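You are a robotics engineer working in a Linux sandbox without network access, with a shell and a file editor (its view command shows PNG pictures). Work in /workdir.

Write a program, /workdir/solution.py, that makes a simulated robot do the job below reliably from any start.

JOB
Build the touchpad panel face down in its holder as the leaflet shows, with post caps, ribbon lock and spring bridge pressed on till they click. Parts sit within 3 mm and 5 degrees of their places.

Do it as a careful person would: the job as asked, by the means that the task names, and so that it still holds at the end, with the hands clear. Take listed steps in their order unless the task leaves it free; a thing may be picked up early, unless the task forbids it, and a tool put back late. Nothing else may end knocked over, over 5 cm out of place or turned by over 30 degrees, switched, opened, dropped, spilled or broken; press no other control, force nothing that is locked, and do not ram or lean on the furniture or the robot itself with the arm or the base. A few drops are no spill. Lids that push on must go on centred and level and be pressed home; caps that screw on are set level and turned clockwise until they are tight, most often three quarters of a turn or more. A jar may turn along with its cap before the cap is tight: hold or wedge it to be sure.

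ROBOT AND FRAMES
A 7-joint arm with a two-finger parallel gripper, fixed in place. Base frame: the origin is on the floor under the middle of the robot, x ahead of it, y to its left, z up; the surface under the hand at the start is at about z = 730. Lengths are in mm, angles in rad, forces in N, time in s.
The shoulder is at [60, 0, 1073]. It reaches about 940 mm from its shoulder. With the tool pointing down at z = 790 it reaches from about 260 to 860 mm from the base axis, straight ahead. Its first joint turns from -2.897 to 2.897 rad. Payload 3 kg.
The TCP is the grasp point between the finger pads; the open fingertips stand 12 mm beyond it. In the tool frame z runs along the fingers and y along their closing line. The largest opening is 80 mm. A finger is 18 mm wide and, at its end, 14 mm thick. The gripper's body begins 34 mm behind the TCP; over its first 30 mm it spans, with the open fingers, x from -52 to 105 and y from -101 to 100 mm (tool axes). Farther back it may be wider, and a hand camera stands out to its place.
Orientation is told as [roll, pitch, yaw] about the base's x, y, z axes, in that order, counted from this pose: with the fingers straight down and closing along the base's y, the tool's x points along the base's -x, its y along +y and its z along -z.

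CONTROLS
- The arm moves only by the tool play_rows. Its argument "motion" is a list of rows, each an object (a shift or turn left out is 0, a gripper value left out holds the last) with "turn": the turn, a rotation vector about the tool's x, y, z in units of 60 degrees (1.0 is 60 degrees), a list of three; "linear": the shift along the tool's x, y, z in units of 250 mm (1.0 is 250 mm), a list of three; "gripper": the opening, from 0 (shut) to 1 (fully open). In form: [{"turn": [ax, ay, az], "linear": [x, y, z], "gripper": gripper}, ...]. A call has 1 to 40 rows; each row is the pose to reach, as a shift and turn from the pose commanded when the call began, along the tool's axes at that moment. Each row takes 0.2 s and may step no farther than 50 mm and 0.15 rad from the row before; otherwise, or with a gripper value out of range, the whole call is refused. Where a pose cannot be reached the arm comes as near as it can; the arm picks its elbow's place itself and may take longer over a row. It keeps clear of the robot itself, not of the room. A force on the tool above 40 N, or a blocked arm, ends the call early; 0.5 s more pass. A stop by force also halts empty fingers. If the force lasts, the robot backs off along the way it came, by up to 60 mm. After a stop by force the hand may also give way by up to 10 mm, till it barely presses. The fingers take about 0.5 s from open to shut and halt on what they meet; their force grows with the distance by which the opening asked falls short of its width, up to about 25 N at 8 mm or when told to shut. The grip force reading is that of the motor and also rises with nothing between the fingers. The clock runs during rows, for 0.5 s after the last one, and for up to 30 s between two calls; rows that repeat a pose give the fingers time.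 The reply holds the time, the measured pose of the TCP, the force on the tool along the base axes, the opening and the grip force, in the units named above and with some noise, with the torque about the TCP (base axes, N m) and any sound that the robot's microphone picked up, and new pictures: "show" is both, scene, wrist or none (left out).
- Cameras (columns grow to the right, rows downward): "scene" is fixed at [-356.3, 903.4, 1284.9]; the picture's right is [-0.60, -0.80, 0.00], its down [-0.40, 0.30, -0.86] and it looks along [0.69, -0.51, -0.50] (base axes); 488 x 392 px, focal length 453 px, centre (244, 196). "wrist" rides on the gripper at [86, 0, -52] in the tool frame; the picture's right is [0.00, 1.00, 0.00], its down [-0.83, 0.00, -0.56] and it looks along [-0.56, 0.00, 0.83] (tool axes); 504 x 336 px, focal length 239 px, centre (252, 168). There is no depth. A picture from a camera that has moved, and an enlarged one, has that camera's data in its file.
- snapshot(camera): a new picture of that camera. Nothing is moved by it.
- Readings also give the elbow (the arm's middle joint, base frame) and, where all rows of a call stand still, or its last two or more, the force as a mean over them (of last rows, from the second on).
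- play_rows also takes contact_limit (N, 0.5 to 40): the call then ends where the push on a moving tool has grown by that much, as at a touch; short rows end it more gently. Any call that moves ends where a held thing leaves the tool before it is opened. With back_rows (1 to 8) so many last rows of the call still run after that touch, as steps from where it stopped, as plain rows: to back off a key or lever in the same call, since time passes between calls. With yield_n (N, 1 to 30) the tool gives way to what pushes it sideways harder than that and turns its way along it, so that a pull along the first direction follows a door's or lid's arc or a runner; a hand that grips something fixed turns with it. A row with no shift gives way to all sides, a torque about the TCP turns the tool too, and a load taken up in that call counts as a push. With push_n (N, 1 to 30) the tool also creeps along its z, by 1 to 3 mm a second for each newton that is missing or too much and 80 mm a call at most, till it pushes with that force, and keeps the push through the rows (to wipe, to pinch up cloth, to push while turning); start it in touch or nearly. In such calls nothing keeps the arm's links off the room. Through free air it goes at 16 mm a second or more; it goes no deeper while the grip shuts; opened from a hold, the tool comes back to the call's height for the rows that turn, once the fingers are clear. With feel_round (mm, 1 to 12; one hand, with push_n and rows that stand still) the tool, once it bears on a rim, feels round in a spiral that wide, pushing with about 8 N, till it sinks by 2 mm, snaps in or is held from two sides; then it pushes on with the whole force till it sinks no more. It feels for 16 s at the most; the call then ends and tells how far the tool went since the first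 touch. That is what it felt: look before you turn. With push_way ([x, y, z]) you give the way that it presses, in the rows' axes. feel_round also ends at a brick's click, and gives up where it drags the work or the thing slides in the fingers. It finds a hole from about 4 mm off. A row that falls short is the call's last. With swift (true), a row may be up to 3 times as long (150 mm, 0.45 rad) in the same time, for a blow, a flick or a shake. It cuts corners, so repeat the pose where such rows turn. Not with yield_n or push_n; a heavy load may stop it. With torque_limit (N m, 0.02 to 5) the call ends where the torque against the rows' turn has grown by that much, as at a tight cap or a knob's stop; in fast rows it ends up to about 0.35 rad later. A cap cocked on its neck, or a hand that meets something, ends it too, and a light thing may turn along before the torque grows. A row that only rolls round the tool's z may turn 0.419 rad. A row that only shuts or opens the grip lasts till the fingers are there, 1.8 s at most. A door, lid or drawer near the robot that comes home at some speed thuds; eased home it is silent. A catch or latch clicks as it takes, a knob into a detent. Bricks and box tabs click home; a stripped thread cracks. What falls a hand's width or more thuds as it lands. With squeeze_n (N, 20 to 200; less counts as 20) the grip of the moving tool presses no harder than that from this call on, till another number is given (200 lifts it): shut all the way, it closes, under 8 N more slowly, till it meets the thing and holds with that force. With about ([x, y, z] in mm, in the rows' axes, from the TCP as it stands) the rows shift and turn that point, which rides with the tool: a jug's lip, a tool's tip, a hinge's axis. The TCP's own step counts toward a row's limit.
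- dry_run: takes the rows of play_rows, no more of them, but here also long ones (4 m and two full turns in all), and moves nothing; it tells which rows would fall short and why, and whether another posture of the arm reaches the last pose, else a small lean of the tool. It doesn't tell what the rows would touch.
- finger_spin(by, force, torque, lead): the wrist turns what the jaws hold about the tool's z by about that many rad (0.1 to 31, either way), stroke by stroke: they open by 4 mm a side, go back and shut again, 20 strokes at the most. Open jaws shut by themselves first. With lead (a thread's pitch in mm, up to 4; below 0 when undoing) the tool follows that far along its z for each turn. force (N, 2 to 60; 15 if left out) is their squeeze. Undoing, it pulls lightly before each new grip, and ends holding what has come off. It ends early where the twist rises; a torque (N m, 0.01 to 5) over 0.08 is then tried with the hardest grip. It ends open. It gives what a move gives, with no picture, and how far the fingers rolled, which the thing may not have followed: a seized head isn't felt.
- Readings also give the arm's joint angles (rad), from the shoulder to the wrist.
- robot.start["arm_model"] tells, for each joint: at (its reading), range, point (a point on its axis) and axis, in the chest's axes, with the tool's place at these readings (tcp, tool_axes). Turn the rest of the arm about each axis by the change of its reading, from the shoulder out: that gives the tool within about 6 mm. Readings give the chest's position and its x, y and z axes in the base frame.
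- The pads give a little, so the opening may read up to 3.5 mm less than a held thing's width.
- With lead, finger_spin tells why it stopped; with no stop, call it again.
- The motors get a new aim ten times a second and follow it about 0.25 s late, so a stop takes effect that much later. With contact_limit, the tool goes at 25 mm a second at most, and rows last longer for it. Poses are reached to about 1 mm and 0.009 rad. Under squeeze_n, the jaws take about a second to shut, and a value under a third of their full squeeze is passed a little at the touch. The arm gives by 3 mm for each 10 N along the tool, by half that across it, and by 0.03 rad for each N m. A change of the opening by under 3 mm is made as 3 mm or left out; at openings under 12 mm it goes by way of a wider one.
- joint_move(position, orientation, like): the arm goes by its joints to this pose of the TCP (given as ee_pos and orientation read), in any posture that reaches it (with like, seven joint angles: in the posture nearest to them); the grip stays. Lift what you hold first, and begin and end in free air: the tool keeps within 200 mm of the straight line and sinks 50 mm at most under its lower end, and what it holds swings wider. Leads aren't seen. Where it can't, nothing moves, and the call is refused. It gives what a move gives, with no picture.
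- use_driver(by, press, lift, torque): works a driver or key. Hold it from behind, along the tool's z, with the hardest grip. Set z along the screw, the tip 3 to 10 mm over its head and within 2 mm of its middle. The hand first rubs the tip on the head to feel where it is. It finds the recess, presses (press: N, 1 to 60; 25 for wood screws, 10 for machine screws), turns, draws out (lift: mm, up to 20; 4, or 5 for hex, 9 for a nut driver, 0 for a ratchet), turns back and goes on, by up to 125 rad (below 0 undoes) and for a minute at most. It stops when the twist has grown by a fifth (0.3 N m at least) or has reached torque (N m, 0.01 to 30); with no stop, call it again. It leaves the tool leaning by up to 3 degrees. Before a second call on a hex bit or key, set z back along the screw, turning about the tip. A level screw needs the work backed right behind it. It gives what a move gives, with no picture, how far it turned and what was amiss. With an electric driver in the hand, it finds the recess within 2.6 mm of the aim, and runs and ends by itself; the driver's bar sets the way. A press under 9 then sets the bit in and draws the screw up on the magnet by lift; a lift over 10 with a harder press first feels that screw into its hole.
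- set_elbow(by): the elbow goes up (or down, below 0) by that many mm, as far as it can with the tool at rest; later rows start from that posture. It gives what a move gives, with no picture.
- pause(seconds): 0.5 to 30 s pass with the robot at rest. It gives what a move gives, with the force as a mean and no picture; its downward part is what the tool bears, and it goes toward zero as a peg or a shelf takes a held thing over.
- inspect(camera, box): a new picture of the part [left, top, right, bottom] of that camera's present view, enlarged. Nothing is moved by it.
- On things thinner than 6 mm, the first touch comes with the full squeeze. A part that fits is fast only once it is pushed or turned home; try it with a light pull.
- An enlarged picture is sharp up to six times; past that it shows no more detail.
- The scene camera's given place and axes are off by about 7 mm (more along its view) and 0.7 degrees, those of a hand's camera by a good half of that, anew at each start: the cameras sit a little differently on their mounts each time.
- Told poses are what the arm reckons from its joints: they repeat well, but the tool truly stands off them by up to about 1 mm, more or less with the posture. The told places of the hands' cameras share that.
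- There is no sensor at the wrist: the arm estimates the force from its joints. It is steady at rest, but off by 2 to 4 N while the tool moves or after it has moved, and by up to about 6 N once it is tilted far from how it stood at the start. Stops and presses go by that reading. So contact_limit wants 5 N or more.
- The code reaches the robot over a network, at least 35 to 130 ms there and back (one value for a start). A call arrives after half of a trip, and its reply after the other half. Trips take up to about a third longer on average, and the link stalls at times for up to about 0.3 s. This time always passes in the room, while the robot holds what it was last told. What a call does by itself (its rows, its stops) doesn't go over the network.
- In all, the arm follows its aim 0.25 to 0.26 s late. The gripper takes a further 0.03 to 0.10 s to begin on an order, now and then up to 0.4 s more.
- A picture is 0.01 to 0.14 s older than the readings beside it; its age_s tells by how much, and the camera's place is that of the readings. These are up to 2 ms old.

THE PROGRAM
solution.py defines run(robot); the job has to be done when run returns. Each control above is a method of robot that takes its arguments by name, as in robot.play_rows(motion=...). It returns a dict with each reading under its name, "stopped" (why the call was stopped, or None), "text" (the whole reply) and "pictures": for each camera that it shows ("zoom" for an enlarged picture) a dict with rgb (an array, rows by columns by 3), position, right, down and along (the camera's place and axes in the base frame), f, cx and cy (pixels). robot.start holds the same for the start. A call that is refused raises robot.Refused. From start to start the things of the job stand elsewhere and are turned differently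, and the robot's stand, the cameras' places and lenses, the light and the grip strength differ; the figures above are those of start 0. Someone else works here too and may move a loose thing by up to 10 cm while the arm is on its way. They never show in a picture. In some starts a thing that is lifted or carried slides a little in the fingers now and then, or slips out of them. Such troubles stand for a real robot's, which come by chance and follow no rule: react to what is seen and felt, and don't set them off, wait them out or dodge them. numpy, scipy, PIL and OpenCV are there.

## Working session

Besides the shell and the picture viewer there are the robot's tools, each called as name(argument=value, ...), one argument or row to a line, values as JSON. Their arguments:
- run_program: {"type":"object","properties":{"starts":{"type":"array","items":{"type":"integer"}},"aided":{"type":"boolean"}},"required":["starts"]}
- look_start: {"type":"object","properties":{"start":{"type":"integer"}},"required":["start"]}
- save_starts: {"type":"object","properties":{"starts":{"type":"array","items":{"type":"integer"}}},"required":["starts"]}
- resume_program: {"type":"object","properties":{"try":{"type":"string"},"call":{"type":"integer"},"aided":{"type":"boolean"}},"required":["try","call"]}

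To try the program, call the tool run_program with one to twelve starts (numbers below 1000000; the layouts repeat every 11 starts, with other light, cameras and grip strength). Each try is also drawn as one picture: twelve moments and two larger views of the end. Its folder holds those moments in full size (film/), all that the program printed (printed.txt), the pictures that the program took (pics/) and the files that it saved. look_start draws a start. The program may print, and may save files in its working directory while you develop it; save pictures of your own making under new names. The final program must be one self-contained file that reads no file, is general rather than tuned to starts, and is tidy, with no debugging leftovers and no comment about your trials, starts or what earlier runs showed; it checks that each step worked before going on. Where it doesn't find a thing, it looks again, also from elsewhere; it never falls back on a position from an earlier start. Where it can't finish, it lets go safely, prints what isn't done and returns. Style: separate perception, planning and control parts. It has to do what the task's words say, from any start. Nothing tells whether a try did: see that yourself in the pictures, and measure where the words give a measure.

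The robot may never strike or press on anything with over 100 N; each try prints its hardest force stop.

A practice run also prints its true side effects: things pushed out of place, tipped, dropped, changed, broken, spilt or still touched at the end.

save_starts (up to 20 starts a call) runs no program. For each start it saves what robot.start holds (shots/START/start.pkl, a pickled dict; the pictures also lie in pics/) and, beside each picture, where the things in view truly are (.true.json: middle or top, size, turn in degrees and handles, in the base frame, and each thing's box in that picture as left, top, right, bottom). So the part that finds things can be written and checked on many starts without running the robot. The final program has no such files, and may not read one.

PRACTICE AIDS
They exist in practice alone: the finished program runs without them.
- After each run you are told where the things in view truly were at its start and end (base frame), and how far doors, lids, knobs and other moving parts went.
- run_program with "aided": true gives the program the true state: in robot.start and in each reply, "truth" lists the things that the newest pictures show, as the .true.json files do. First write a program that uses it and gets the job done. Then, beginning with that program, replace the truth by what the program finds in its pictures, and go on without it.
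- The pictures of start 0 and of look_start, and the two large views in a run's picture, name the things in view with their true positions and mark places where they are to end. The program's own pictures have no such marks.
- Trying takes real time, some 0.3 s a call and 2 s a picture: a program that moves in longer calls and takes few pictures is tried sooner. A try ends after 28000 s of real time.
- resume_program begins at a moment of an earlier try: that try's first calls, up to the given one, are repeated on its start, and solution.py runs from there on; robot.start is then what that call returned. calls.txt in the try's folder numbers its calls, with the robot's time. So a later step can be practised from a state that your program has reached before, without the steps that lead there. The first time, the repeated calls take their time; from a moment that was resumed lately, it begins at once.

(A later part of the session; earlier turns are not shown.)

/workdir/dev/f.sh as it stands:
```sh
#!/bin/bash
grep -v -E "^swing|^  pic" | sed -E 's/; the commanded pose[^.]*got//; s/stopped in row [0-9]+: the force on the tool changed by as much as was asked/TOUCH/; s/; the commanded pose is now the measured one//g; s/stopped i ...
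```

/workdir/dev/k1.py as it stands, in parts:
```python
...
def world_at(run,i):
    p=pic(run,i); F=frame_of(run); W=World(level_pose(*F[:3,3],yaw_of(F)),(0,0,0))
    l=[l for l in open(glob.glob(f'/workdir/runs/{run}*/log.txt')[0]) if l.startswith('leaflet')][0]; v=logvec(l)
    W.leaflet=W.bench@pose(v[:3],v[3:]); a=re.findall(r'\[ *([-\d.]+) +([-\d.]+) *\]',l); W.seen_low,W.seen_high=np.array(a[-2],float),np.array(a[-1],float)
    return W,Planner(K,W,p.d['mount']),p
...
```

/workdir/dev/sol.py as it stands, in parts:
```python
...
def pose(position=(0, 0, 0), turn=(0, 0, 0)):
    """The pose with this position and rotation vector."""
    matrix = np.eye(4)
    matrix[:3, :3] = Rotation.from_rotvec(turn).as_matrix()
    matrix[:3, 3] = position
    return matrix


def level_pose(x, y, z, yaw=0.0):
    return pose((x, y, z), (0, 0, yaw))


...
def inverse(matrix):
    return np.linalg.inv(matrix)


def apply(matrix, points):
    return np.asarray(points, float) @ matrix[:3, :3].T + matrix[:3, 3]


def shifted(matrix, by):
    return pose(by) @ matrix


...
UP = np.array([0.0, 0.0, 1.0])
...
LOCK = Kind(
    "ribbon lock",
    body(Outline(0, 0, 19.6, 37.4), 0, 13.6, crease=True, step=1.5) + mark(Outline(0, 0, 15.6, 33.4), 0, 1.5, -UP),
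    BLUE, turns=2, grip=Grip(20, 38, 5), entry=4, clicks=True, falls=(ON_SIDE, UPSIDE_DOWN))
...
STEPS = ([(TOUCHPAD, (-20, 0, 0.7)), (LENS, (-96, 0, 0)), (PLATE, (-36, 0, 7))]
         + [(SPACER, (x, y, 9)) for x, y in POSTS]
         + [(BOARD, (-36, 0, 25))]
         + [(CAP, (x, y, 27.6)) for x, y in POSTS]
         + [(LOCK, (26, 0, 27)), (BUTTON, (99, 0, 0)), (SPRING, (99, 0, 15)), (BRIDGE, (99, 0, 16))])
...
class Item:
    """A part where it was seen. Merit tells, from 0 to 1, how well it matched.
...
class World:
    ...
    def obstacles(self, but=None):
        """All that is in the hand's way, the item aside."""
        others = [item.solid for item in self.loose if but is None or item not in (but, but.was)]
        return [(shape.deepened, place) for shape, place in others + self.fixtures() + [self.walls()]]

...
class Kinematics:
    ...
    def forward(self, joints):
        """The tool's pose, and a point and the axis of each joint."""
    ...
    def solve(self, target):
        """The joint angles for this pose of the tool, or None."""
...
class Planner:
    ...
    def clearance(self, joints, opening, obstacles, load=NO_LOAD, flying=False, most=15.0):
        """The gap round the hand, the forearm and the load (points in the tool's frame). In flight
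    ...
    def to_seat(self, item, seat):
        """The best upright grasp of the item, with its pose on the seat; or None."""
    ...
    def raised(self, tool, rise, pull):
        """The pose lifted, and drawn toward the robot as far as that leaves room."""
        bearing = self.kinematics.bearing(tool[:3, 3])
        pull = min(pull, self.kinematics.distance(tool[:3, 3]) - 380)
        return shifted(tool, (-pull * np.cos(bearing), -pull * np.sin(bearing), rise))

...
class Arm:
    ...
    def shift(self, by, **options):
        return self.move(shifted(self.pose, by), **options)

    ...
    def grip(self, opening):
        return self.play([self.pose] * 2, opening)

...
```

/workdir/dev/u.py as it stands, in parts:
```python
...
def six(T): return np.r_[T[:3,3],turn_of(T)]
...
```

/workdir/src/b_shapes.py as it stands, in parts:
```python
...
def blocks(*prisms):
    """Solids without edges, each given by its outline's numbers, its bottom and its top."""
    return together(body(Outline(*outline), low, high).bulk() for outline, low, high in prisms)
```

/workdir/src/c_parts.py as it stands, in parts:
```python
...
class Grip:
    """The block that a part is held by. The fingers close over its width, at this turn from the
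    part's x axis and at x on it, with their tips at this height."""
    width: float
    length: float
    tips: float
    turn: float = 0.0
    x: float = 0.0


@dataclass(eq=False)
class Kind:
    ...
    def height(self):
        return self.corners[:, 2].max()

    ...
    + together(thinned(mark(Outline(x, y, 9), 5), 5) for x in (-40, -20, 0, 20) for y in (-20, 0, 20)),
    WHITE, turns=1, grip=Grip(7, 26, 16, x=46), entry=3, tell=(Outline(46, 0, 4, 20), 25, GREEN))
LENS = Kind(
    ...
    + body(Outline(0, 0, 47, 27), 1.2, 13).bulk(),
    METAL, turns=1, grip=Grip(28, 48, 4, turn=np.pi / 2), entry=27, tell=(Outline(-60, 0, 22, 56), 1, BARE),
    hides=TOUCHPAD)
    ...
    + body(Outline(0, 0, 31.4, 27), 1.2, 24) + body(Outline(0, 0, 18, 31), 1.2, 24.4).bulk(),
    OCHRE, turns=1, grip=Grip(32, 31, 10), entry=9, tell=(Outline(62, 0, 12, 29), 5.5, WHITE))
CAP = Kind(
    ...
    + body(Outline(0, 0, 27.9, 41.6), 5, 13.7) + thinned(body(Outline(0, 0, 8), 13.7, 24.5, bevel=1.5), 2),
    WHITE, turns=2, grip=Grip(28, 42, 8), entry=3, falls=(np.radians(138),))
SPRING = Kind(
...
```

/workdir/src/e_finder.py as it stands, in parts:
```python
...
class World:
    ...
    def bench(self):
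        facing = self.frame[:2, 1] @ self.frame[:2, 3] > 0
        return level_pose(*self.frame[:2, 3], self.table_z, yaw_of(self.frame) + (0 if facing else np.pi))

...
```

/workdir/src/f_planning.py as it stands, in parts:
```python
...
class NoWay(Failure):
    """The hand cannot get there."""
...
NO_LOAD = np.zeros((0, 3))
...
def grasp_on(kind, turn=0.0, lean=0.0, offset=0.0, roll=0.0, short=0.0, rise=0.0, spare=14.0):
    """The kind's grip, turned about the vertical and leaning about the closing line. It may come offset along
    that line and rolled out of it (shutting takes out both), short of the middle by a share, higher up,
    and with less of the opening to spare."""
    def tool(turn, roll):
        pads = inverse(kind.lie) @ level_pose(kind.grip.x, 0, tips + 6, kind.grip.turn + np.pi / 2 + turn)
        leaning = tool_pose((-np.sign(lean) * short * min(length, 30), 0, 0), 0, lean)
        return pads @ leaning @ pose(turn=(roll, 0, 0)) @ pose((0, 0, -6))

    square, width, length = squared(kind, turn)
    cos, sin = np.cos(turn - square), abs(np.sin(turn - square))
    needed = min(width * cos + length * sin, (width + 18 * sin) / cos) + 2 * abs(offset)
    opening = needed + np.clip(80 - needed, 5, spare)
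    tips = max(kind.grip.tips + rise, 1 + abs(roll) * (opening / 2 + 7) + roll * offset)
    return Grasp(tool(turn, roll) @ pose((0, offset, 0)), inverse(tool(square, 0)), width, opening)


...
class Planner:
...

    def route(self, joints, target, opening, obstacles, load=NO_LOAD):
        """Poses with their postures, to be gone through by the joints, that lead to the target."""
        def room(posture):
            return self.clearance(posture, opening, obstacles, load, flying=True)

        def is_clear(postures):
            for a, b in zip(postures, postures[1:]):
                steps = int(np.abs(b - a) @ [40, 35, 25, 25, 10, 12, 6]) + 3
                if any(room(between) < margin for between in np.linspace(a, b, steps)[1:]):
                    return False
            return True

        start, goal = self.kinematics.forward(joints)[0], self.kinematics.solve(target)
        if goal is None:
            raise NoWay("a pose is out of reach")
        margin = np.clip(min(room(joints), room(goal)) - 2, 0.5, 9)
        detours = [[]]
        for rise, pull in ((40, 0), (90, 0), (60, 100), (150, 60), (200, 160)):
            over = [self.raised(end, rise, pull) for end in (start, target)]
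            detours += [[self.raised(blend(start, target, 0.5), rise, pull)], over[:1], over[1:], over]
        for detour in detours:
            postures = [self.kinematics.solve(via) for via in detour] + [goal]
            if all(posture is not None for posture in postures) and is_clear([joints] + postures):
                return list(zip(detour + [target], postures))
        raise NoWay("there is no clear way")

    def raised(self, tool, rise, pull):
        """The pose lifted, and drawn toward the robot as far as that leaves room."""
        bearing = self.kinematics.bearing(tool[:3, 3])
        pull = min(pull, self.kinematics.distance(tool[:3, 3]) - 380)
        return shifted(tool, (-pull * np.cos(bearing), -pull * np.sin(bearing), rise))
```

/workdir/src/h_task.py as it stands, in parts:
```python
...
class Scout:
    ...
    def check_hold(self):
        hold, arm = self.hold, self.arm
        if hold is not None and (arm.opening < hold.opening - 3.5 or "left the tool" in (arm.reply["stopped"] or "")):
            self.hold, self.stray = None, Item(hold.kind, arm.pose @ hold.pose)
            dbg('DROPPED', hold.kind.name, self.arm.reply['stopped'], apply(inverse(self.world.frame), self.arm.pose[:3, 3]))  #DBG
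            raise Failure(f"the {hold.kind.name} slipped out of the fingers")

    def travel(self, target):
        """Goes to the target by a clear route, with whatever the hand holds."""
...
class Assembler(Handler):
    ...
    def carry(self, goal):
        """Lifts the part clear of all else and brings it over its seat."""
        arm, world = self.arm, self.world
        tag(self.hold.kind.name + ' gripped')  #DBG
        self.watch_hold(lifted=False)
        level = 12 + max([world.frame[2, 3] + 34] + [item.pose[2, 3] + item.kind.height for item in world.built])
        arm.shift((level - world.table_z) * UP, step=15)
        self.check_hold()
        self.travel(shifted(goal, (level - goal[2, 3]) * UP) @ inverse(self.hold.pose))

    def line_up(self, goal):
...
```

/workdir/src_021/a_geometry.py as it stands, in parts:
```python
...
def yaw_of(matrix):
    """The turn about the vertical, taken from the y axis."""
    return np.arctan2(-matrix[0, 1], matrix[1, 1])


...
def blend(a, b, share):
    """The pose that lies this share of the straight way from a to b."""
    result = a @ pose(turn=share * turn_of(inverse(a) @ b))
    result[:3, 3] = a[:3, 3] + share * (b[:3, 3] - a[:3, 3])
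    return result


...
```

```bash
cd /workdir && sleep 4; grep -n -E "^(stock|leaflet|mount)" runs/026_start72/log.txt | head -12 | cut -c1-200; grep -n "pic.*lock" runs/026_start72/log.txt | head -5; cat src/e_finder.py
```

```text
13:mount [82.3 -4.2 -52.1|-0.468 -0.466 1.524] frame [420.5 362.7 734.9|0.000 0.000 -0.785] True
24:leaflet [81.0 151.3 0.0|0.000 0.000 -0.018] [-806.308 -247.302] [543.529 426.071]
25:stock backing plate [([-356.0, 99.0], (0.87))]
26:stock circuit board [([-319.0, -163.0], (0.75))]
27:stock touchpad [([287.0, 25.0], (0.9))]
28:stock door button [([192.0, -41.0], (0.86))]
29:stock spring bridge [([475.0, -38.0], (0.81))]
30:stock display lens [([-211.0, 85.0], (0.82))]
31:stock ribbon lock [([333.0, 234.0], (0.97))]
32:stock post cap [([360.0, -170.0], (0.78)), ([274.0, -187.0], (0.73)), ([330.0, -215.0], (0.73)), ([-36.0, -107.0], (0.63))]
33:stock grey spacer [([-4.0, -195.0], (0.85)), ([13.0, -150.0], (0.84)), ([-132.0, 106.0], (0.72)), ([-160.0, -179.0], (0.72)), ([465.0, 34.0], (0.63)), ([473.0, 45.0], (0.42))]
263:  pic 60 ribbon lock table
274:  pic 61 ribbon lock table
279:  pic 62 ribbon lock gripped
297:  pic 66 ribbon lock table
302:  pic 67 ribbon lock gripped


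# ---------------------------------------------------------------------------
# Perception: finding things on the table
# ---------------------------------------------------------------------------

COLOUR_SOFTNESS = np.array([0.12, 0.06, 0.2], np.float32)


def in_range(tones, colour):
    low, high = np.array(colour, np.float32).T
    return np.clip(np.minimum(tones - low, high - tones) / COLOUR_SOFTNESS + 0.5, 0, 1).min(-1)


def table_tone(picture, frame):
    """The table's colour, from a band round the holder."""
    band = np.vstack([mark(Outline(0, 0, 330 + k, 180 + k), -HOLDER_HEIGHT, 10).edges[:, :3] for k in (0, 30, 60)])
    band = apply(frame, band)
    band = band[unobstructed(picture, band, [picture.hand])]
    return tuple(np.median(sample(picture.tones, picture.project(band)[None])[0], axis=0))


@lru_cache(maxsize=16)
def relative_tones(picture, table):
    """The picture's tones less those that the table has in it."""
    tones = picture.tones - table
    bare = in_range(tones, BARE) > 0.5
    return tones - np.median(tones[bare], axis=0) if bare.mean() > 0.1 else tones


def silhouette(picture, things):
    """The pixels that the (shape, pose) pairs cover."""
    mask = np.zeros(picture.rgb.shape[:2], np.uint8)
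    for shape, place in things:
        for points in shape.rims:
            points = apply(place, points)
            points = points[picture.depth(points) > 10]
            if len(points) > 2:
                corners = np.round(8 * (picture.project(points) - 0.5)).astype(np.int32)
                cv2.fillConvexPoly(mask, cv2.convexHull(corners), 1, shift=3)
    return mask


def grown(mask, pixels):
    return (cv2.distanceTransform(1 - mask, cv2.DIST_L2, 3) <= pixels).astype(np.uint8)


class Plan:
    """A picture redrawn as seen from straight above, over a square round a place."""

    def __init__(self, picture, place, reach, step, covered):
        self.place, self.step = place, step
        self.ticks = np.arange(-reach, reach + step / 2, step)
        x, y = np.meshgrid(self.ticks, self.ticks)
        points = apply(place, np.dstack([x, y, np.zeros_like(x)]))
        self.pixels = np.clip(picture.project(points), -9, 9999)
        self.seen = (picture.holds(self.pixels, 1) * (1 - sample(covered, self.pixels))).astype(np.float32)

    def draw(self, image):
        return sample(image, self.pixels) * self.seen

    def stencil(self, yaw, inner, outer=(), middle=(0, 0)):
        """The cells that lie in an outline of the inner size but not in one of the outer size."""
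        half = int(np.ceil((norm(inner) / 2 + norm(middle)) / self.step))
        x, y = np.meshgrid(*[np.arange(-half, half + 1) * self.step] * 2)
        along = x * np.cos(yaw) + y * np.sin(yaw) - middle[0]
        across = y * np.cos(yaw) - x * np.sin(yaw) - middle[1]

        def cover(size):
            depth = (size[0] / 2 - np.hypot(along, across) if len(size) == 1 else
                     np.minimum(size[0] / 2 - np.abs(along), size[1] / 2 - np.abs(across)))
            return np.clip(depth / self.step + 0.5, 0, 1)

        return (cover(inner) - (cover(outer) if len(outer) else 0)).astype(np.float32)

    def mean(self, drawing, stencil, unseen):
        """The drawing's mean under the stencil, at each cell. Hidden cells count as unseen."""
        return unseen + cv2.filter2D(drawing - unseen * self.seen, -1, stencil / stencil.sum(),
                                     borderType=cv2.BORDER_CONSTANT)

    def peaks(self, scores, yaws, least, apart, most):
        """The best poses, given a map of scores for each yaw."""
        best, turns = np.max(scores, axis=0), np.argmax(scores, axis=0)
        found = []
        while len(found) < most and best.max() > least:
            row, column = np.unravel_index(best.argmax(), best.shape)
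            found.append((best.max(), self.place @ level_pose(*self.ticks[[column, row]], 0, yaws[turns[row, column]])))
            cv2.circle(best, (int(column), int(row)), int(apart / self.step), -1, -1)
        return found


def spot_frame(picture, table_z, near, reach):
    """A rough pose of the frame, or None. It is light, with dark windows and a dark border."""
    plan = Plan(picture, level_pose(*near, table_z + HOLDER_HEIGHT + 5), reach, 5, silhouette(picture, [picture.hand]))
    light = plan.draw(picture.tones[..., 2])
    yaws, scores = np.arange(0, 2 * np.pi, np.pi / 24), []
    for yaw in yaws:
        floor = np.minimum(*(plan.mean(light, plan.stencil(yaw, (250, 18), middle=(0, y)), 0) for y in (-46, 46)))
        floor = np.minimum(floor, plan.mean(light, plan.stencil(yaw, (36, 60), middle=(54, 0)), 0))
        dark = [plan.mean(light, plan.stencil(yaw, size, middle=middle), 9) for size, middle in (
            ((70, 36), (-20, 0)), ((18, 40), (99, 0)), ((280, 8), (0, -69)), ((280, 8), (0, 69)))]
        scores.append(floor - (np.max(dark, axis=0) + np.mean(dark, axis=0)) / 2)
    found = plan.peaks(scores, yaws, 0.25, 100, 1)
    return shifted(found[0][1], (0, 0, -5)) if found else None


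def find_leaflet(picture, tones, bench):
    """The pose of the leaflet's foot: a long light edge behind the frame, with the table before it."""
    plan = Plan(picture, bench @ pose((0, 230, 4)), 480, 4, silhouette(picture, [picture.hand]))
    bare = plan.draw(in_range(tones, BARE))
    yaws, scores = np.radians(np.arange(-30, 31, 2)), []
    for yaw in yaws:
        sheet = plan.mean(bare, plan.stencil(yaw, (LEAFLET_WIDTH, 60), middle=(0, 30)), 0.5)
        front = plan.mean(bare, plan.stencil(yaw, (LEAFLET_WIDTH, 20), middle=(0, -10)), 0.5)
        sides = sum(plan.mean(bare, plan.stencil(yaw, (40, 30), middle=(side * (LEAFLET_WIDTH / 2 + 25), 15)), 0.5)
                    for side in (-1, 1))
        scores.append((front - sheet + 0.15 * (sides - 1)) * (np.abs(plan.ticks) < 150)[:, None])
    found = plan.peaks(scores, yaws, 0.45, 100, 1)
    return fit_leaflet([picture], shifted(found[0][1], (0, 0, -4))) if found else None


def fit_leaflet(pictures, place):
    """The leaflet's pose that agrees best with all the pictures."""
    seen = fit_together(pictures, SHEET, place @ SHEET_PLACE, (6, 3, 0.3, 0.005, 0.001, 0.015), pivot=place)
    fitted = seen.pose @ inverse(SHEET_PLACE)
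    return level_pose(*fitted[:2, 3], place[2, 3], yaw_of(fitted))


@dataclass(eq=False)
class Item:
    """A part where it was seen. Merit tells, from 0 to 1, how well it matched.
    An item that is only thought of at this place names the one that it was."""
    kind: Kind
    pose: np.ndarray
    merit: float = 1.0
    was: "Item" = None

    @property
    def solid(self):
        return self.kind.shape, self.pose

    @property
    def base(self):
        """The axes at the middle of what is now its underside."""
        return self.pose @ inverse(self.kind.lie)

    @property
    def middle(self):
        return self.base @ pose(self.kind.height / 2 * UP)

    def overlaps(self, other):
        return any(np.all(np.abs(apply(inverse(a.base), b.base[:3, 3])[:2]) < a.kind.size / 2 + 3)
                   for a, b in ((self, other), (other, self)))


def patch_share(picture, tones, place, tell):
    """How much of a patch on a part has the patch's colour."""
    outline, z, colour = tell
    points = apply(place, mark(outline, z, 2).edges[:, :3])
    shares = in_range(sample(tones, picture.project(points)[None])[0], colour)
    return np.where(unobstructed(picture, points, [picture.hand]), shares, 0.3).mean()


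def appraise(picture, tones, kind, guess, spread, blockers, covered):
    """Fits a part near the guess and tells how well its edges, colour and surroundings match."""
    seen, sureness = fit(picture, kind.shape, guess, spread, blockers), 1.0
    if kind.tell:
        ends = [seen.pose, seen.pose @ level_pose(0, 0, 0, np.pi)]
        shares = [patch_share(picture, tones, end, kind.tell) for end in ends]
        seen = fit(picture, kind.shape, ends[np.argmax(shares)], spread / 2, blockers)
        sureness = np.clip(0.5 + np.ptp(shares), 0, 1)
    scale = picture.scale(seen.pose[:3, 3])
    mask = silhouette(picture, [(kind.shape, seen.pose)])
    inside = (mask > 0) & (covered == 0)
    ring = (grown(mask, 2 + 6 * scale) > grown(mask, 1 + scale)) & (covered == 0)
    if not inside.any() or not ring.any():
        return Item(kind, guess, 0)
    rims = apply(seen.pose, np.vstack(kind.shape.rims))
    shown = unobstructed(picture, rims[::len(rims) // 100 + 1], blockers).mean()
    colour = in_range(tones[inside], kind.colour).mean()
    around = in_range(tones[ring], BARE).mean()
    merit = seen.support * np.sqrt(colour * shown) * around * sureness
    item = Item(kind, level_pose(*seen.pose[:2, 3], guess[2, 3], yaw_of(seen.pose)), merit)
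    item.dbg = np.round((seen.support, colour, around, shown, sureness, scale), 2)  #DBG
    return item


def find_parts(picture, tones, kind, place, reach, blockers, most, hints=()):
    """The parts of a kind that stand on the table within reach of the place, or at the hinted poses. Best first."""
    covered = grown(silhouette(picture, blockers), 2)
    size = kind.size if kind.turns else kind.size[:1]
    step = float(np.clip(min(size) / 7, 2, 6))
    level, slack = (3, 4) if min(size) > 40 else (kind.height / 2, 0.6 * kind.height)
    plan = Plan(picture, shifted(place, (0, 0, level)), reach, step, covered)
    key, bare = plan.draw(in_range(tones, kind.colour)), plan.draw(in_range(tones, BARE))
    around = (bare + plan.seen - key) / 2
    yaws = np.linspace(0, np.pi, 18, endpoint=False) if kind.turns else np.zeros(1)
    scores = [plan.mean(key, plan.stencil(yaw, size), 0.3)
              + plan.mean(around, plan.stencil(yaw, size + slack + 16, size + slack), 0.6) - 1 for yaw in yaws]
    spread = np.array([step, step, 0.2, 0.002, 0.002, 0.06 if kind.turns else 1e-4])
    guesses = [guess @ pose((along, 0, -level)) for _, guess in plan.peaks(scores, yaws, 0.35, max(size) / 2 + 8, most)
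               for along in (range(-45, 46, 15) if max(size) > 150 else (0,))]
    items = [appraise(picture, tones, kind, guess, spread, blockers, covered) for guess in [*guesses, *hints]]
    return sorted(items, key=lambda item: -item.merit)


def coil_contrast(picture, item):
    """How much the lightness varies up the side of a round part that faces the camera."""
    toward = unit((picture.eye - item.pose[:3, 3]) * [1, 1, 0])
    columns = [apply(pose(item.pose[:3, 3], (0, 0, turn)), 6 * toward) for turn in (-0.5, 0, 0.5)]
    points = np.array(columns)[:, None] + np.linspace(2.5, 13.5, 30)[:, None] * UP
    return sample(picture.tones[..., 2], picture.project(points)).std(1).mean()


# ---------------------------------------------------------------------------
# Perception: finding a part that fell, which may lie any way up and on anything
# ---------------------------------------------------------------------------

def support_heights(points, things, lowest):
    """The top of the highest solid under each point."""
    heights = np.full(len(points), lowest)
    for shape, place in things:
        local = apply(inverse(place), points)
        for solid in shape.solids:
            over = np.all((local[:, :2] > solid[:2]) & (local[:, :2] < solid[3:5]), axis=1)
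            heights[over] = np.maximum(heights[over], place[2, 3] + solid[5])
    return heights


def attitudes(kind):
    """Turns to try for a kind: all round, and for the larger ones also aslant."""
    yaws = np.linspace(0, 2 * np.pi / kind.turns, 48 // kind.turns, endpoint=False) if kind.turns else [0]
    slants = [(0, 0, 0)] + ([(x, y, 0) for x, y in product((-0.25, 0, 0.25), repeat=2) if x or y] if kind.span > 20 else [])
    return [level_pose(0, 0, 0, yaw) @ pose(turn=slant) @ pose(-kind.height / 2 * UP) @ kind.lie
            for yaw in yaws for slant in slants]


def scan(picture, kind, middles):
    """Tries the kind with its middle at each of the points. Gives the best attitude and its score for each."""
    tried, centre = attitudes(kind), middles.mean(0)
    scores = np.zeros((len(tried), len(middles)))
    for row, attitude in zip(scores, tried):
        place = shifted(attitude, centre)
        edges = visible_edges(picture, kind.shape, place, (), 70)
        if len(edges[0]) > 10:
            points, _, normals = edge_frames(picture, place, *edges)
            row[:] = edge_evidence(picture, picture.project(middles[:, None] + (points - centre)), normals).mean(1)
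    return [tried[k] for k in scores.argmax(0)], scores.max(0)


def home_in(pictures, item, spread, blockers):
    """Fits the item to the pictures, from coarse to fine."""
    for pixels, share in ((35, 1.0), (50, 1.0), (90, 0.6), (200, 0.3)):
        views = [picture.reduced(pixels / item.kind.span / picture.scale(item.pose[:3, 3])) for picture in pictures]
        seen = fit_together(views, item.kind.shape, item.pose, share * spread, blockers, item.middle)
        item = Item(item.kind, seen.pose)
    return seen


class World:
    """What is known of the table. The bench axes lie on the table under the frame, y away from the robot."""
    LEAST_MERIT = 0.3

    def __init__(self, frame, table):
        self.frame, self.table = frame, table
        self.leaflet = None
        self.seen_low, self.seen_high = np.array([-250.0, -100.0]), np.array([250.0, 250.0])
        self.loose, self.built = [], []
        self.taken = []  # items thought of at places that proved not to be free

    @property
    def table_z(self):
        return self.frame[2, 3] - HOLDER_HEIGHT

    @property
    def bench(self):
        facing = self.frame[:2, 1] @ self.frame[:2, 3] > 0
        return level_pose(*self.frame[:2, 3], self.table_z, yaw_of(self.frame) + (0 if facing else np.pi))

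    def backdrop(self):
        return [] if self.leaflet is None else [(SHEET, self.leaflet @ SHEET_PLACE), (STAND, self.leaflet)]

    def fixtures(self):
        return [(HOLDER, self.frame), (FRAME, self.frame)] + [item.solid for item in self.built] + self.backdrop()

    def walls(self):
        """Where no table was seen beside or behind, a wall is assumed."""
        (left, _), (right, back) = self.seen_low, self.seen_high
        solids = [[left - 999, -999, 0, left, 999, 999, 0], [right, -999, 0, 1999, 999, 999, 0],
                  [-999, max(back, 300), 0, 999, 1999, 999, 0]]
        return Shape(solids=np.array(solids)), self.bench

    def obstacles(self, but=None):
        """All that is in the hand's way, the item aside."""
        others = [item.solid for item in self.loose if but is None or item not in (but, but.was)]
        return [(shape.deepened, place) for shape, place in others + self.fixtures() + [self.walls()]]

    def chart(self, picture):
        """Notes how far the table goes, and where the leaflet stands."""
        tones = relative_tones(picture, self.table)
        bare = cv2.erode((in_range(tones, BARE) > 0.5).astype(np.uint8), np.ones((3, 3)))
        points = picture.on_level(np.argwhere(bare[::3, ::3])[:, ::-1] * 3 + 0.5, self.table_z)
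        points = points[(picture.depth(points) > 0) & (norm(points - picture.eye, 1) < 2.2 * (picture.eye[2] - self.table_z))]
        if len(points) > 200:
            points = np.sort(apply(inverse(self.bench), points)[:, :2], axis=0)
            self.seen_low, self.seen_high = np.minimum(self.seen_low, points[10]), np.maximum(self.seen_high, points[-10])
        if self.leaflet is None:
            self.leaflet = find_leaflet(picture, tones, self.bench)

    def find_again(self, picture, item, reach):
        """The item as this picture shows it, within reach of where it was; or None."""
        kind = SPACER if item.kind is SPRING else item.kind
        blockers = self.fixtures() + [other.solid for other in self.loose if other is not item] + [picture.hand]
        found = find_parts(picture, relative_tones(picture, self.table), kind, item.pose, reach, blockers, 3,
                           [item.pose])
        dbg('again', kind.name, reach, [(round(gap(i.pose, item.pose), 1), round(i.merit, 2), getattr(i, 'dbg', 0)) for i in found])  #DBG
        if not found or found[0].merit < self.LEAST_MERIT:
            return None
        if kind is SPACER:
            dbg('coil', round(coil_contrast(picture, found[0]), 3))  #DBG
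            kind = SPRING if coil_contrast(picture, found[0]) > 0.1 else SPACER
        spread = [1, 1, 0.1, 0.001, 0.001, 0.02 if kind.turns else 1e-4]
        seen = fit(picture, kind.shape, found[0].pose, spread, blockers).pose
        return Item(kind, level_pose(*seen[:2, 3], self.table_z, yaw_of(seen)), found[0].merit)

    def take_stock(self, pictures, wanted, reachable):
        """Finds the loose parts afresh; wanted tells how many of each kind. Tells whether all were found.
        From afar the spring counts as a spacer."""
        views = [(picture, relative_tones(picture, self.table)) for picture in pictures]
        self.loose = []
        for kind in sorted(wanted, key=lambda kind: -kind.size.prod()):
            blockers = self.fixtures() + [item.solid for item in self.loose]
            found = []
            for picture, tones in views:
                middle = level_pose(*picture.on_level(picture.centre, self.table_z), yaw_of(picture.tool))
                found += find_parts(picture, tones, kind, middle, 400, blockers + [picture.hand], wanted[kind] + 1)
            kept = []
            for item in sorted(found, key=lambda item: 0.2 * (gap(item.pose, self.frame) / 600) ** 2 - item.merit):
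                if (item.merit > self.LEAST_MERIT and reachable(item.pose[:3, 3])
                        and not any(item.overlaps(other) for other in kept + self.loose)):
                    kept.append(item)
            self.loose += kept[:wanted[kind]]
            dbg('stock', kind.name, [(apply(inverse(self.bench), i.pose[:3, 3])[:2].round().tolist(), round(i.merit, 2)) for i in kept])  #DBG
        return len(self.loose) == sum(wanted.values())

    def is_on_table(self, item):
        return tilt_of(item.base) < 0.06 and abs(item.base[2, 3] - self.table_z) < 2.5

    def level_under(self, points):
        return support_heights(points, [(HOLDER, self.frame)] + [item.solid for item in self.built], self.table_z)

    def guess_fallen(self, picture, kind, near, reach, most):
        """Rough poses of an unaccounted part near a point: the best few for each way that it may lie."""
        picture = picture.reduced(32 / kind.span / picture.scale(near))
        step = 1.3 / picture.scale(near)
        spots = near + np.array(list(product(*[np.arange(-reach, reach + step, step)] * 2, [0])))
        spots[:, 2] = self.level_under(spots)
        alike = [item.solid for item in self.loose + self.built if item.kind.colour == kind.colour]
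        known = silhouette(picture, alike + self.backdrop() + [picture.hand])
        key = in_range(relative_tones(picture, self.table), kind.colour) * (1 - known)
        pixels = picture.project(spots + kind.height / 2 * UP)
        colour = map_coordinates(cv2.blur(key, (11, 11)), pixels.T[::-1], order=1)
        kept = np.argsort(-colour)[:min((colour > 0.25).sum(), 20000)]
        guesses = []
        for lying in kind.lies if len(kept) else ():
            middles = spots[kept] + lying.height / 2 * UP
            turns, scores = scan(picture, lying, middles)
            scores *= np.sqrt(colour[kept])
            for _ in range(most):
                best = scores.argmax()
                if scores[best] > 0.1:
                    guesses.append(Item(lying, shifted(turns[best], middles[best]), scores[best]))
                scores[norm(middles - middles[best], 1) < kind.span / 4] = 0
        return guesses

    def weigh(self, pictures, guess):
        """The best fit that the guess leads to, with either end first, lying level or aslant."""
        kind, items = guess.kind, []
        blockers = self.fixtures() + [item.solid for item in self.loose]
        slack, turn = 0.08 * kind.span, 0.12 if kind.turns else 1e-4
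        for end in (0, np.pi) if kind.turns == 1 else (0,):
            aslant = guess.base @ level_pose(0, 0, 0, end)
            level = level_pose(*guess.middle[:2, 3], self.level_under(guess.middle[None, :3, 3])[0], yaw_of(aslant))
            for base, spread, odds in ((level, (slack, slack, 0.3, 0.005, 0.005, turn), 1.0),
                                       (aslant, (slack, slack, slack + 2, 0.15, 0.15, turn), 0.85)):
                seen = home_in(pictures, Item(kind, base @ kind.lie), np.array(spread), blockers)
                item = Item(kind, seen.pose)
                colour = np.mean([self.colour_share(picture, item) for picture in pictures])
                shown = seen.count / (seen.count + 12 * len(pictures))
                room = min(distance(item.middle[None, :3, 3], *thing) for thing in blockers)
                item.merit = odds * seen.support * shown * np.sqrt(colour) * np.clip((room + 1) / 5, 0, 1)
                item.dbg = round(float(seen.support), 2), seen.count, round(float(colour), 2), odds, round(float(room), 1)  #DBG
                items.append(item)
        return max(items, key=lambda item: item.merit)

    def shows(self, pictures, item, raised):
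        """Whether the pictures show a part in this place, or raised over it by no more than this."""
        kind, middle = item.kind, shifted(item.pose, raised / 2 * UP)
        spread = (1, 1, 1 + raised / 2, 0.01, 0.01, 0.01 if kind.turns else 1e-4)
        seen = fit_together(pictures, kind.shape, middle, spread, [other.solid for other in self.built])
        rims = apply(middle, np.vstack(kind.shape.rims))
        in_view = max((picture.holds(picture.project(rims)).mean() for picture in pictures), default=0)
        colour = max((self.colour_share(picture, Item(kind, seen.pose)) for picture in pictures), default=0)
        under = max((fit_together(pictures, *other.solid, ON_LEVEL).support
                     for other in self.built if other.kind is kind.hides), default=0)
        dbg('placed', twist_of(inverse(item.pose) @ seen.pose), round(seen.support, 2), seen.count, round(in_view, 2), round(colour, 2), round(under, 2), err(item))  #DBG
        return (seen.support > 0.58 and in_view > 0.7 and colour > 0.3 and under < 0.55
                and not differ(middle, seen.pose, 2.8, 2.2 + raised / 2, 0.06))

    def colour_share(self, picture, item):
        inside = silhouette(picture, [item.solid]) > silhouette(picture, [picture.hand])
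        return in_range(relative_tones(picture, self.table)[inside], item.kind.colour).mean() if inside.any() else 0.0
```

```bash
cd /workdir/dev && cat > q3.py <<'E'
from k1 import *
W,pl,p=world_at('026_start72',67)
W.built=[Item(k,W.frame@pose(s)) for k,s in STEPS[:12]]
it=Item(LOCK,level_pose(775,235,W.table_z,np.radians(54)))
seat=W.frame@pose(STEPS[12][1]); g,goal=pl.to_seat(it,seat)
T=p.d['tool']; held=inverse(T)@it.pose
level=12+max([W.frame[2,3]+34]+[i.pose[2,3]+i.kind.height for i in W.built])
a=shifted(T,(level-W.table_z)*UP); b=shifted(goal,(level-goal[2,3])*UP)@inverse(g.held)
qa,qb=K.solve(a),K.solve(b); print(six(T),six(a),six(b),qa,qb,sep='\n')
load=apply(g.held,LOCK.shape.skin); ob=W.obstacles()
for u_ in np.linspace(0,1,21):
    q=qa+u_*(qb-qa); print(round(u_,2),K.forward(q)[0][:3,3].round(),[round(pl.clearance(q,19,[o],load,True,most=40),1) for o in ob[-3:]])
for rise,pull in ((40, 0), (90, 0), (60, 100), (150, 60), (200, 160)):
    for e in (a,b):
        q=K.solve(pl.raised(e,rise,pull)); print(rise,pull,None if q is None else round(pl.clearance(q,19,ob,load,True,most=40),1),end=' | ')
    print()
E
python3 q3.py
```

```text
[773.2   235.8   746.7    -0.961  -2.989  -0.002]
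[773.2   235.8   814.1    -0.961  -2.989  -0.002]
[438.892 344.323 813.3     1.203  -2.902  -0.   ]
[0.319 0.963 0.    1.251 0.003 0.927 0.939]
[ 0.737  0.373  0.     2.348  0.     0.42  -0.048]
0.0 [773. 236. 814.] [np.float64(7.0), np.float64(40.0), np.float64(40.0)]
0.05 [761. 248. 814.] [np.float64(-7.8), np.float64(17.7), np.float64(40.0)]
0.1 [748. 260. 814.] [np.float64(-7.7), np.float64(-6.2), np.float64(40.0)]
0.15 [734. 271. 814.] [np.float64(-7.6), np.float64(-11.3), np.float64(40.0)]
0.2 [720. 281. 814.] [np.float64(-8.0), np.float64(-15.0), np.float64(40.0)]
0.25 [705. 291. 814.] [np.float64(-8.0), np.float64(-12.5), np.float64(40.0)]
0.3 [690. 300. 814.] [np.float64(-7.8), np.float64(-5.2), np.float64(40.0)]
0.35 [674. 308. 814.] [np.float64(-8.0), np.float64(3.4), np.float64(40.0)]
0.4 [657. 316. 814.] [np.float64(-6.8), np.float64(6.4), np.float64(40.0)]
0.45 [641. 323. 814.] [np.float64(0.6), np.float64(7.9), np.float64(40.0)]
0.5 [624. 329. 814.] [np.float64(11.4), np.float64(18.2), np.float64(40.0)]
0.55 [606. 334. 814.] [np.float64(23.2), np.float64(31.4), np.float64(40.0)]
0.6 [588. 339. 814.] [np.float64(36.1), np.float64(40.0), np.float64(40.0)]
0.65 [570. 342. 814.] [40, np.float64(40.0), np.float64(40.0)]
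0.7 [552. 345. 814.] [40, np.float64(40.0), np.float64(40.0)]
0.75 [533. 347. 814.] [40, np.float64(40.0), np.float64(40.0)]
0.8 [514. 348. 814.] [40, 40, np.float64(40.0)]
0.85 [496. 349. 814.] [40, 40, np.float64(40.0)]
0.9 [477. 348. 814.] [40, 40, np.float64(40.0)]
0.95 [458. 347. 813.] [40, 40, np.float64(40.0)]
1.0 [439. 344. 813.] [40, 40, np.float64(40.0)]
40 0 6.9 | 40 0 40 | 
90 0 9.8 | 90 0 40 | 
60 100 40 | 60 100 40 | 
150 60 40 | 150 60 40 | 
200 160 40 | 200 160 40 | 
```

```bash
cd /workdir && cat src/a_geometry.py | head -30 && grep -n "deepened" -A8 src/b_shapes.py | head -30 && python3 - <<'E'
import re
p='src/f_planning.py'; s=open(p).read()
old=s[s.index('    def route(self, joints'):s.index('    def raised(self, tool')]
new='''    def route(self, joints, target, opening, obstacles, load=NO_LOAD):
        """Poses with their postures, to be gone through by the joints, that lead to the target."""
        def room(posture):
            return self.clearance(posture, opening, obstacles, load, flying=True)

        def length(leg):
            return np.abs(stops[leg[1]][1] - stops[leg[0]][1]) @ [40, 35, 25, 25, 10, 12, 6]

        @lru_cache(maxsize=None)
        def is_clear(leg):
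            between = np.linspace(stops[leg[0]][1], stops[leg[1]][1], int(length(leg)) + 3)
            return all(room(posture) >= margin for posture in between[1:])

        start, goal = self.kinematics.forward(joints)[0], self.kinematics.solve(target)
        if goal is None:
            raise NoWay("a pose is out of reach")
        margin = np.clip(min(room(joints), room(goal)) - 2, 0.5, 9)
        stops = [(start, joints), (target, goal)]
        if is_clear((0, 1)):
            return stops[1:]
        if room(goal) >= margin:
            vias = [via for share in (0, 0.5, 1) for via in self.round_about(blend(start, target, share))]
            stops += [(via, posture) for via in vias if (posture := self.kinematics.solve(via)) is not None]
        detours = [[(0, a), (a, 1)] if a == b else [(0, a), (b, 1), (a, b)]
                   for a, b in product(range(2, len(stops)), repeat=2)]
        for legs in sorted(detours, key=lambda legs: sum(10 + length(leg) for leg in legs)):
            if all(map(is_clear, legs)):
                return [stops[end] for _, end in legs[:1] + legs[2:] + legs[1:2]]
        raise NoWay("there is no clear way")

    def round_about(self, tool):
        """Poses over and round this one, for a detour."""
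        over = [self.raised(tool, rise, pull) for rise, pull in ((40, 0), (90, 0), (60, 100), (150, 60), (200, 160))]
        headings = yaw_of(self.world.bench) + np.arange(8) * np.pi / 4
        return over + [shifted(tool, (120 * np.cos(heading), 120 * np.sin(heading), 30)) for heading in headings]

'''
s=s.replace(old,new)
s=s.replace('''    tips = max(kind.grip.tips + rise, 1 + abs(roll) * (opening / 2 + 7) + roll * offset)
''','''    dip = abs(roll) * (opening / 2 + 14) + roll * offset + 9 * abs(np.sin(lean)) - 6 * (1 - np.cos(lean))
    tips = max(kind.grip.tips + rise, kind.grip.floor + dip)
''')
open(p,'w').write(s)
p='src/c_parts.py'; s=open(p).read()
s=s.replace('''    part's x axis and at x on it, with their tips at this height."""''','''    part's x axis and at x on it, with their tips at this height. Floor is the height of what is under them."""''')
s=s.replace("    x: float = 0.0\n","    x: float = 0.0\n    floor: float = 0.0\n")
s=s.replace("Grip(7, 26, 16, x=46)","Grip(7, 26, 16, x=46, floor=5)").replace("Grip(28, 48, 4, turn=np.pi / 2)","Grip(28, 48, 4, turn=np.pi / 2, floor=2)")
s=s.replace("Grip(32, 31, 10)","Grip(32, 31, 10, floor=2)").replace("Grip(28, 42, 8)","Grip(28, 42, 8, floor=5)")
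open(p,'w').write(s)
p='src/h_task.py'; s=open(p).read()
s=s.replace('''        arm.shift((level - world.table_z) * UP, step=15)
        self.check_hold()
        self.travel(shifted(goal, (level - goal[2, 3]) * UP) @ inverse(self.hold.pose))
''','''        origin = Item(self.hold.kind, arm.pose @ self.hold.pose)
        arm.shift((level - world.table_z) * UP, step=15)
        self.check_hold()
        try:
            self.travel(shifted(goal, (level - goal[2, 3]) * UP) @ inverse(self.hold.pose))
        except NoWay:
            world.taken.append(origin)
            raise
''')
open(p,'w').write(s)
p='src/e_finder.py'; s=open(p).read()
s=s.replace("# items thought of at places that proved not to be free","# items thought of at places that proved to be no good")
open(p,'w').write(s)
E
cat >> dev/q3.py <<'E'
t=time.time(); r=pl.route(qa,b,19,ob,load); print(time.time()-t,[six(v).round(1) for v,_ in r])
t=time.time(); r=pl.route(qb,a,19,ob,load); print(time.time()-t,[six(v).round(1) for v,_ in r])
t=time.time()
try: pl.route(qa,b,19,ob+[(blocks(((0,0,10,2000),0,900)),W.bench@pose((200,0,0)))],load)
except NoWay as e: print(time.time()-t,e)
E
cd dev; python3 q3.py | tail -3
```

```text
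"""Assembles the touchpad panel in its holder, in the order of the leaflet.

Lengths are in mm, angles in rad and forces in N. Poses are 4 x 4 matrices in
the base frame unless their name says otherwise.
"""
import re
from collections import Counter
from dataclasses import dataclass, field, replace
from functools import cached_property, lru_cache
from itertools import islice, product

import cv2
import numpy as np
from scipy.ndimage import map_coordinates
from scipy.optimize import least_squares
from scipy.spatial.transform import Rotation


class Failure(Exception):
    """A step could not be done."""


# ---------------------------------------------------------------------------
# Geometry
# ---------------------------------------------------------------------------

FINGERS_DOWN = np.diag([-1.0, 1.0, -1.0, 1.0])


def pose(position=(0, 0, 0), turn=(0, 0, 0)):
77:    def deepened(self):
78-        """The solids drawn out downward, so that a thin one cannot pass between the points of a skin."""
79-        return Shape(solids=self.solids - [0, 0, 12, 0, 0, 0, 0])
80-
81-    def prisms(self):
82-        for low, high, is_round in zip(self.solids[:, :3], self.solids[:, 3:6], self.solids[:, 6]):
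83-            yield Outline(*(low + high)[:2] / 2, *(high - low)[:1 if is_round else 2]), low[2], high[2]
84-
85-
0.4099304676055908 [array([688.3, 150.9, 844.1,  -1. ,  -3. ,  -0. ]), array([438.9, 344.3, 813.3,   1.2,  -2.9,  -0. ])]
3.2949883937835693 [array([688.4, 150.9, 844.1,  -1. ,  -3. ,  -0. ]), array([773.2, 235.8, 814.1,  -1. ,  -3. ,  -0. ])]
2.4391796588897705 there is no clear way
```

```bash
cd /workdir && echo "--71"; grep -n -B3 -A3 -E "force above|above 40|blocked|40 N" runs/026_start71/log.txt | dev/f.sh | head -20; for s in 69 75; do echo "--$s"; grep -B6 -A6 "could not be gripped" runs/026_start$s/log.txt | dev/f.sh 150; done; echo "--74"; grep -B8 -A22 "is not where it was" runs/026_start74/log.txt | dev/f.sh 170
```

```text
--71
91-  pic 23 backing plate hand
92-held [-0.0 0.0 -0.0|0.001 -0.001 0.000] 0.99 207 T-0.1 0.7 -0.6 yaw 0 tilt 0
93-local frame [0.0 0.0 0.0|0.000 0.000 0.000] 0.0 0
94:hover 155.0 [-0.2 0.0 30.3|-0.001 0.003 -0.004] F [-0.8, 1.0, -1.0] 27.9  stops so far: 1, the hardest at 40 N
95:lower 158.7 [-0.5 0.6 0.4|-0.001 0.003 -0.004] F [0.1, 0.1, 0.8] 27.9 TOUCH
96-  pic 24 backing plate placed
97-placed [-0.5 0.3 0.4|0.001 0.002 -0.001] 0.79 244 0.93 0.8 0.32 T0.6 0.4 0.5 yaw 0 tilt 0
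98-STEP grey spacer -121, -43, 9 162.8
--
110-  pic 27 grey spacer hand
111-held [0.4 0.0 -0.5|0.002 0.000 0.000] 0.97 66 T-0.5 -0.4 -1.2 yaw 0 tilt 0
112-local frame [0.0 -0.3 -0.1|-0.001 -0.000 -0.001] 1.0 59
113:hover 181.3 [0.5 0.1 27.8|-0.001 0.004 -0.001] F [-0.6, 0.7, 0.6] 11.6  stops so far: 1, the hardest at 40 N
114:lower 184.7 [0.4 0.1 -0.6|-0.001 0.004 -0.001] F [-0.8, -0.8, 5.9] 11.6  stops so far: 1, the hardest at 40 N
115-  pic 28 grey spacer placed
116-placed [-0.2 -0.1 0.4|-0.001 0.001 -0.000] 0.76 112 1.0 0.99 0 T1.2 -0.3 0.7 yaw 0 tilt 0
117-STEP grey spacer -121, 43, 9 189.2
--
129-  pic 31 grey spacer hand
130-held [0.3 0.0 -0.5|0.001 -0.001 0.000] 1.0 61 T-0.2 -0.8 -1.3 yaw 0 tilt 0
--69
again grey spacer 16 [0.5, 0.81, [0.87, 0.88, 1.  , 1.  , 1.  , 4.45], 0.5, 0.81, [0.86, 0.88, 1.  , 1.  , 1.  , 4.46]]
coil 0.031
examined grey spacer [0.3 -0.3 0.0|0.000 0.000 0.000] True T-0.9 0.7 0.5 yaw 0 tilt 0
soft 0.0 [-0.2 -0.2  0.3] 
take 236.8 [-0.1 -0.1 0.4|0.002 -0.000 -0.005] 0.0 18.5 None
FAIL the grey spacer could not be gripped
fetch grey spacer  [  30. -164.    0.]
again grey spacer 16 [0.0, 0.0, [0.  , 0.  , 1.  , 1.  , 1.  , 4.46]]
again grey spacer 130 [71.0, 0.64, [0.7 , 0.85, 1.  , 1.  , 1.  , 1.89], 0.0, 0.0, [0.  , 0.  , 1.  , 1.  , 1.  , 1.49]]
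--75
again grey spacer 16 [1.2, 0.8, [0.86, 0.88, 1.  , 1.  , 1.  , 4.37], 1.1, 0.8, [0.86, 0.88, 1.  , 1.  , 1.  , 4.37]]
coil 0.027
examined grey spacer [0.8 -0.8 0.0|0.000 0.000 0.000] True T0.5 -0.4 -0.3 yaw 0 tilt 0
soft 0.0 [0. 0. 0.] 
take 204.5 [0.7 -0.4 0.4|-0.002 0.005 0.004] 0.0 23.8 None
FAIL the grey spacer could not be gripped
fetch grey spacer  [-250. -182.    0.]
again grey spacer 16 [0.0, 0.0, [0.  , 0.  , 1.  , 1.  , 1.  , 4.38]]
again grey spacer 130 [74.9, 0.65, [0.72, 0.82, 1.  , 1.  , 1.  , 1.23], 71.0, 0.44, [0.54, 0.69, 0.98, 1.  , 1.  , 1.25], 83.3, 0.04, [0.16, 0.77, 0.
--74
again grey spacer 16 [0.0, 0.0, [0.  , 0.01, 0.99, 0.28, 1.  , 4.64]]
again grey spacer 130 [0.0, 0.0, [0.  , 0.03, 0.99, 0.28, 1.  , 1.55]]
again grey spacer 150 [0.0, 0.0, [0.  , 0.  , 1.  , 0.28, 1.  , 0.73]]
FAIL the grey spacer is not where it was
combed [[-118.0, 66.0, 13.0], 0.34, 0.42, [151.0, 65.0, 5.0], 0.33, 0.41, [111.0, -23.0, 6.0], 1.72, 0.36, [89.0, 25.0, 7.0], 1.48, 0.35, [-126.0, 68.0, 7.0], 0.33, 0.33,
identified [-126.   62.   12.] 1.57 0.19 0.28, 128, 0.67, 1.0, 3.9 T-277.0 -123.7 -10.2 yaw 70 tilt 0
identified [149.  64.   6.] 1.57 0.28 0.39, 142, 0.68, 1.0, 6.1 T-236.2 32.7 -4.3 yaw 31 tilt 0
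```

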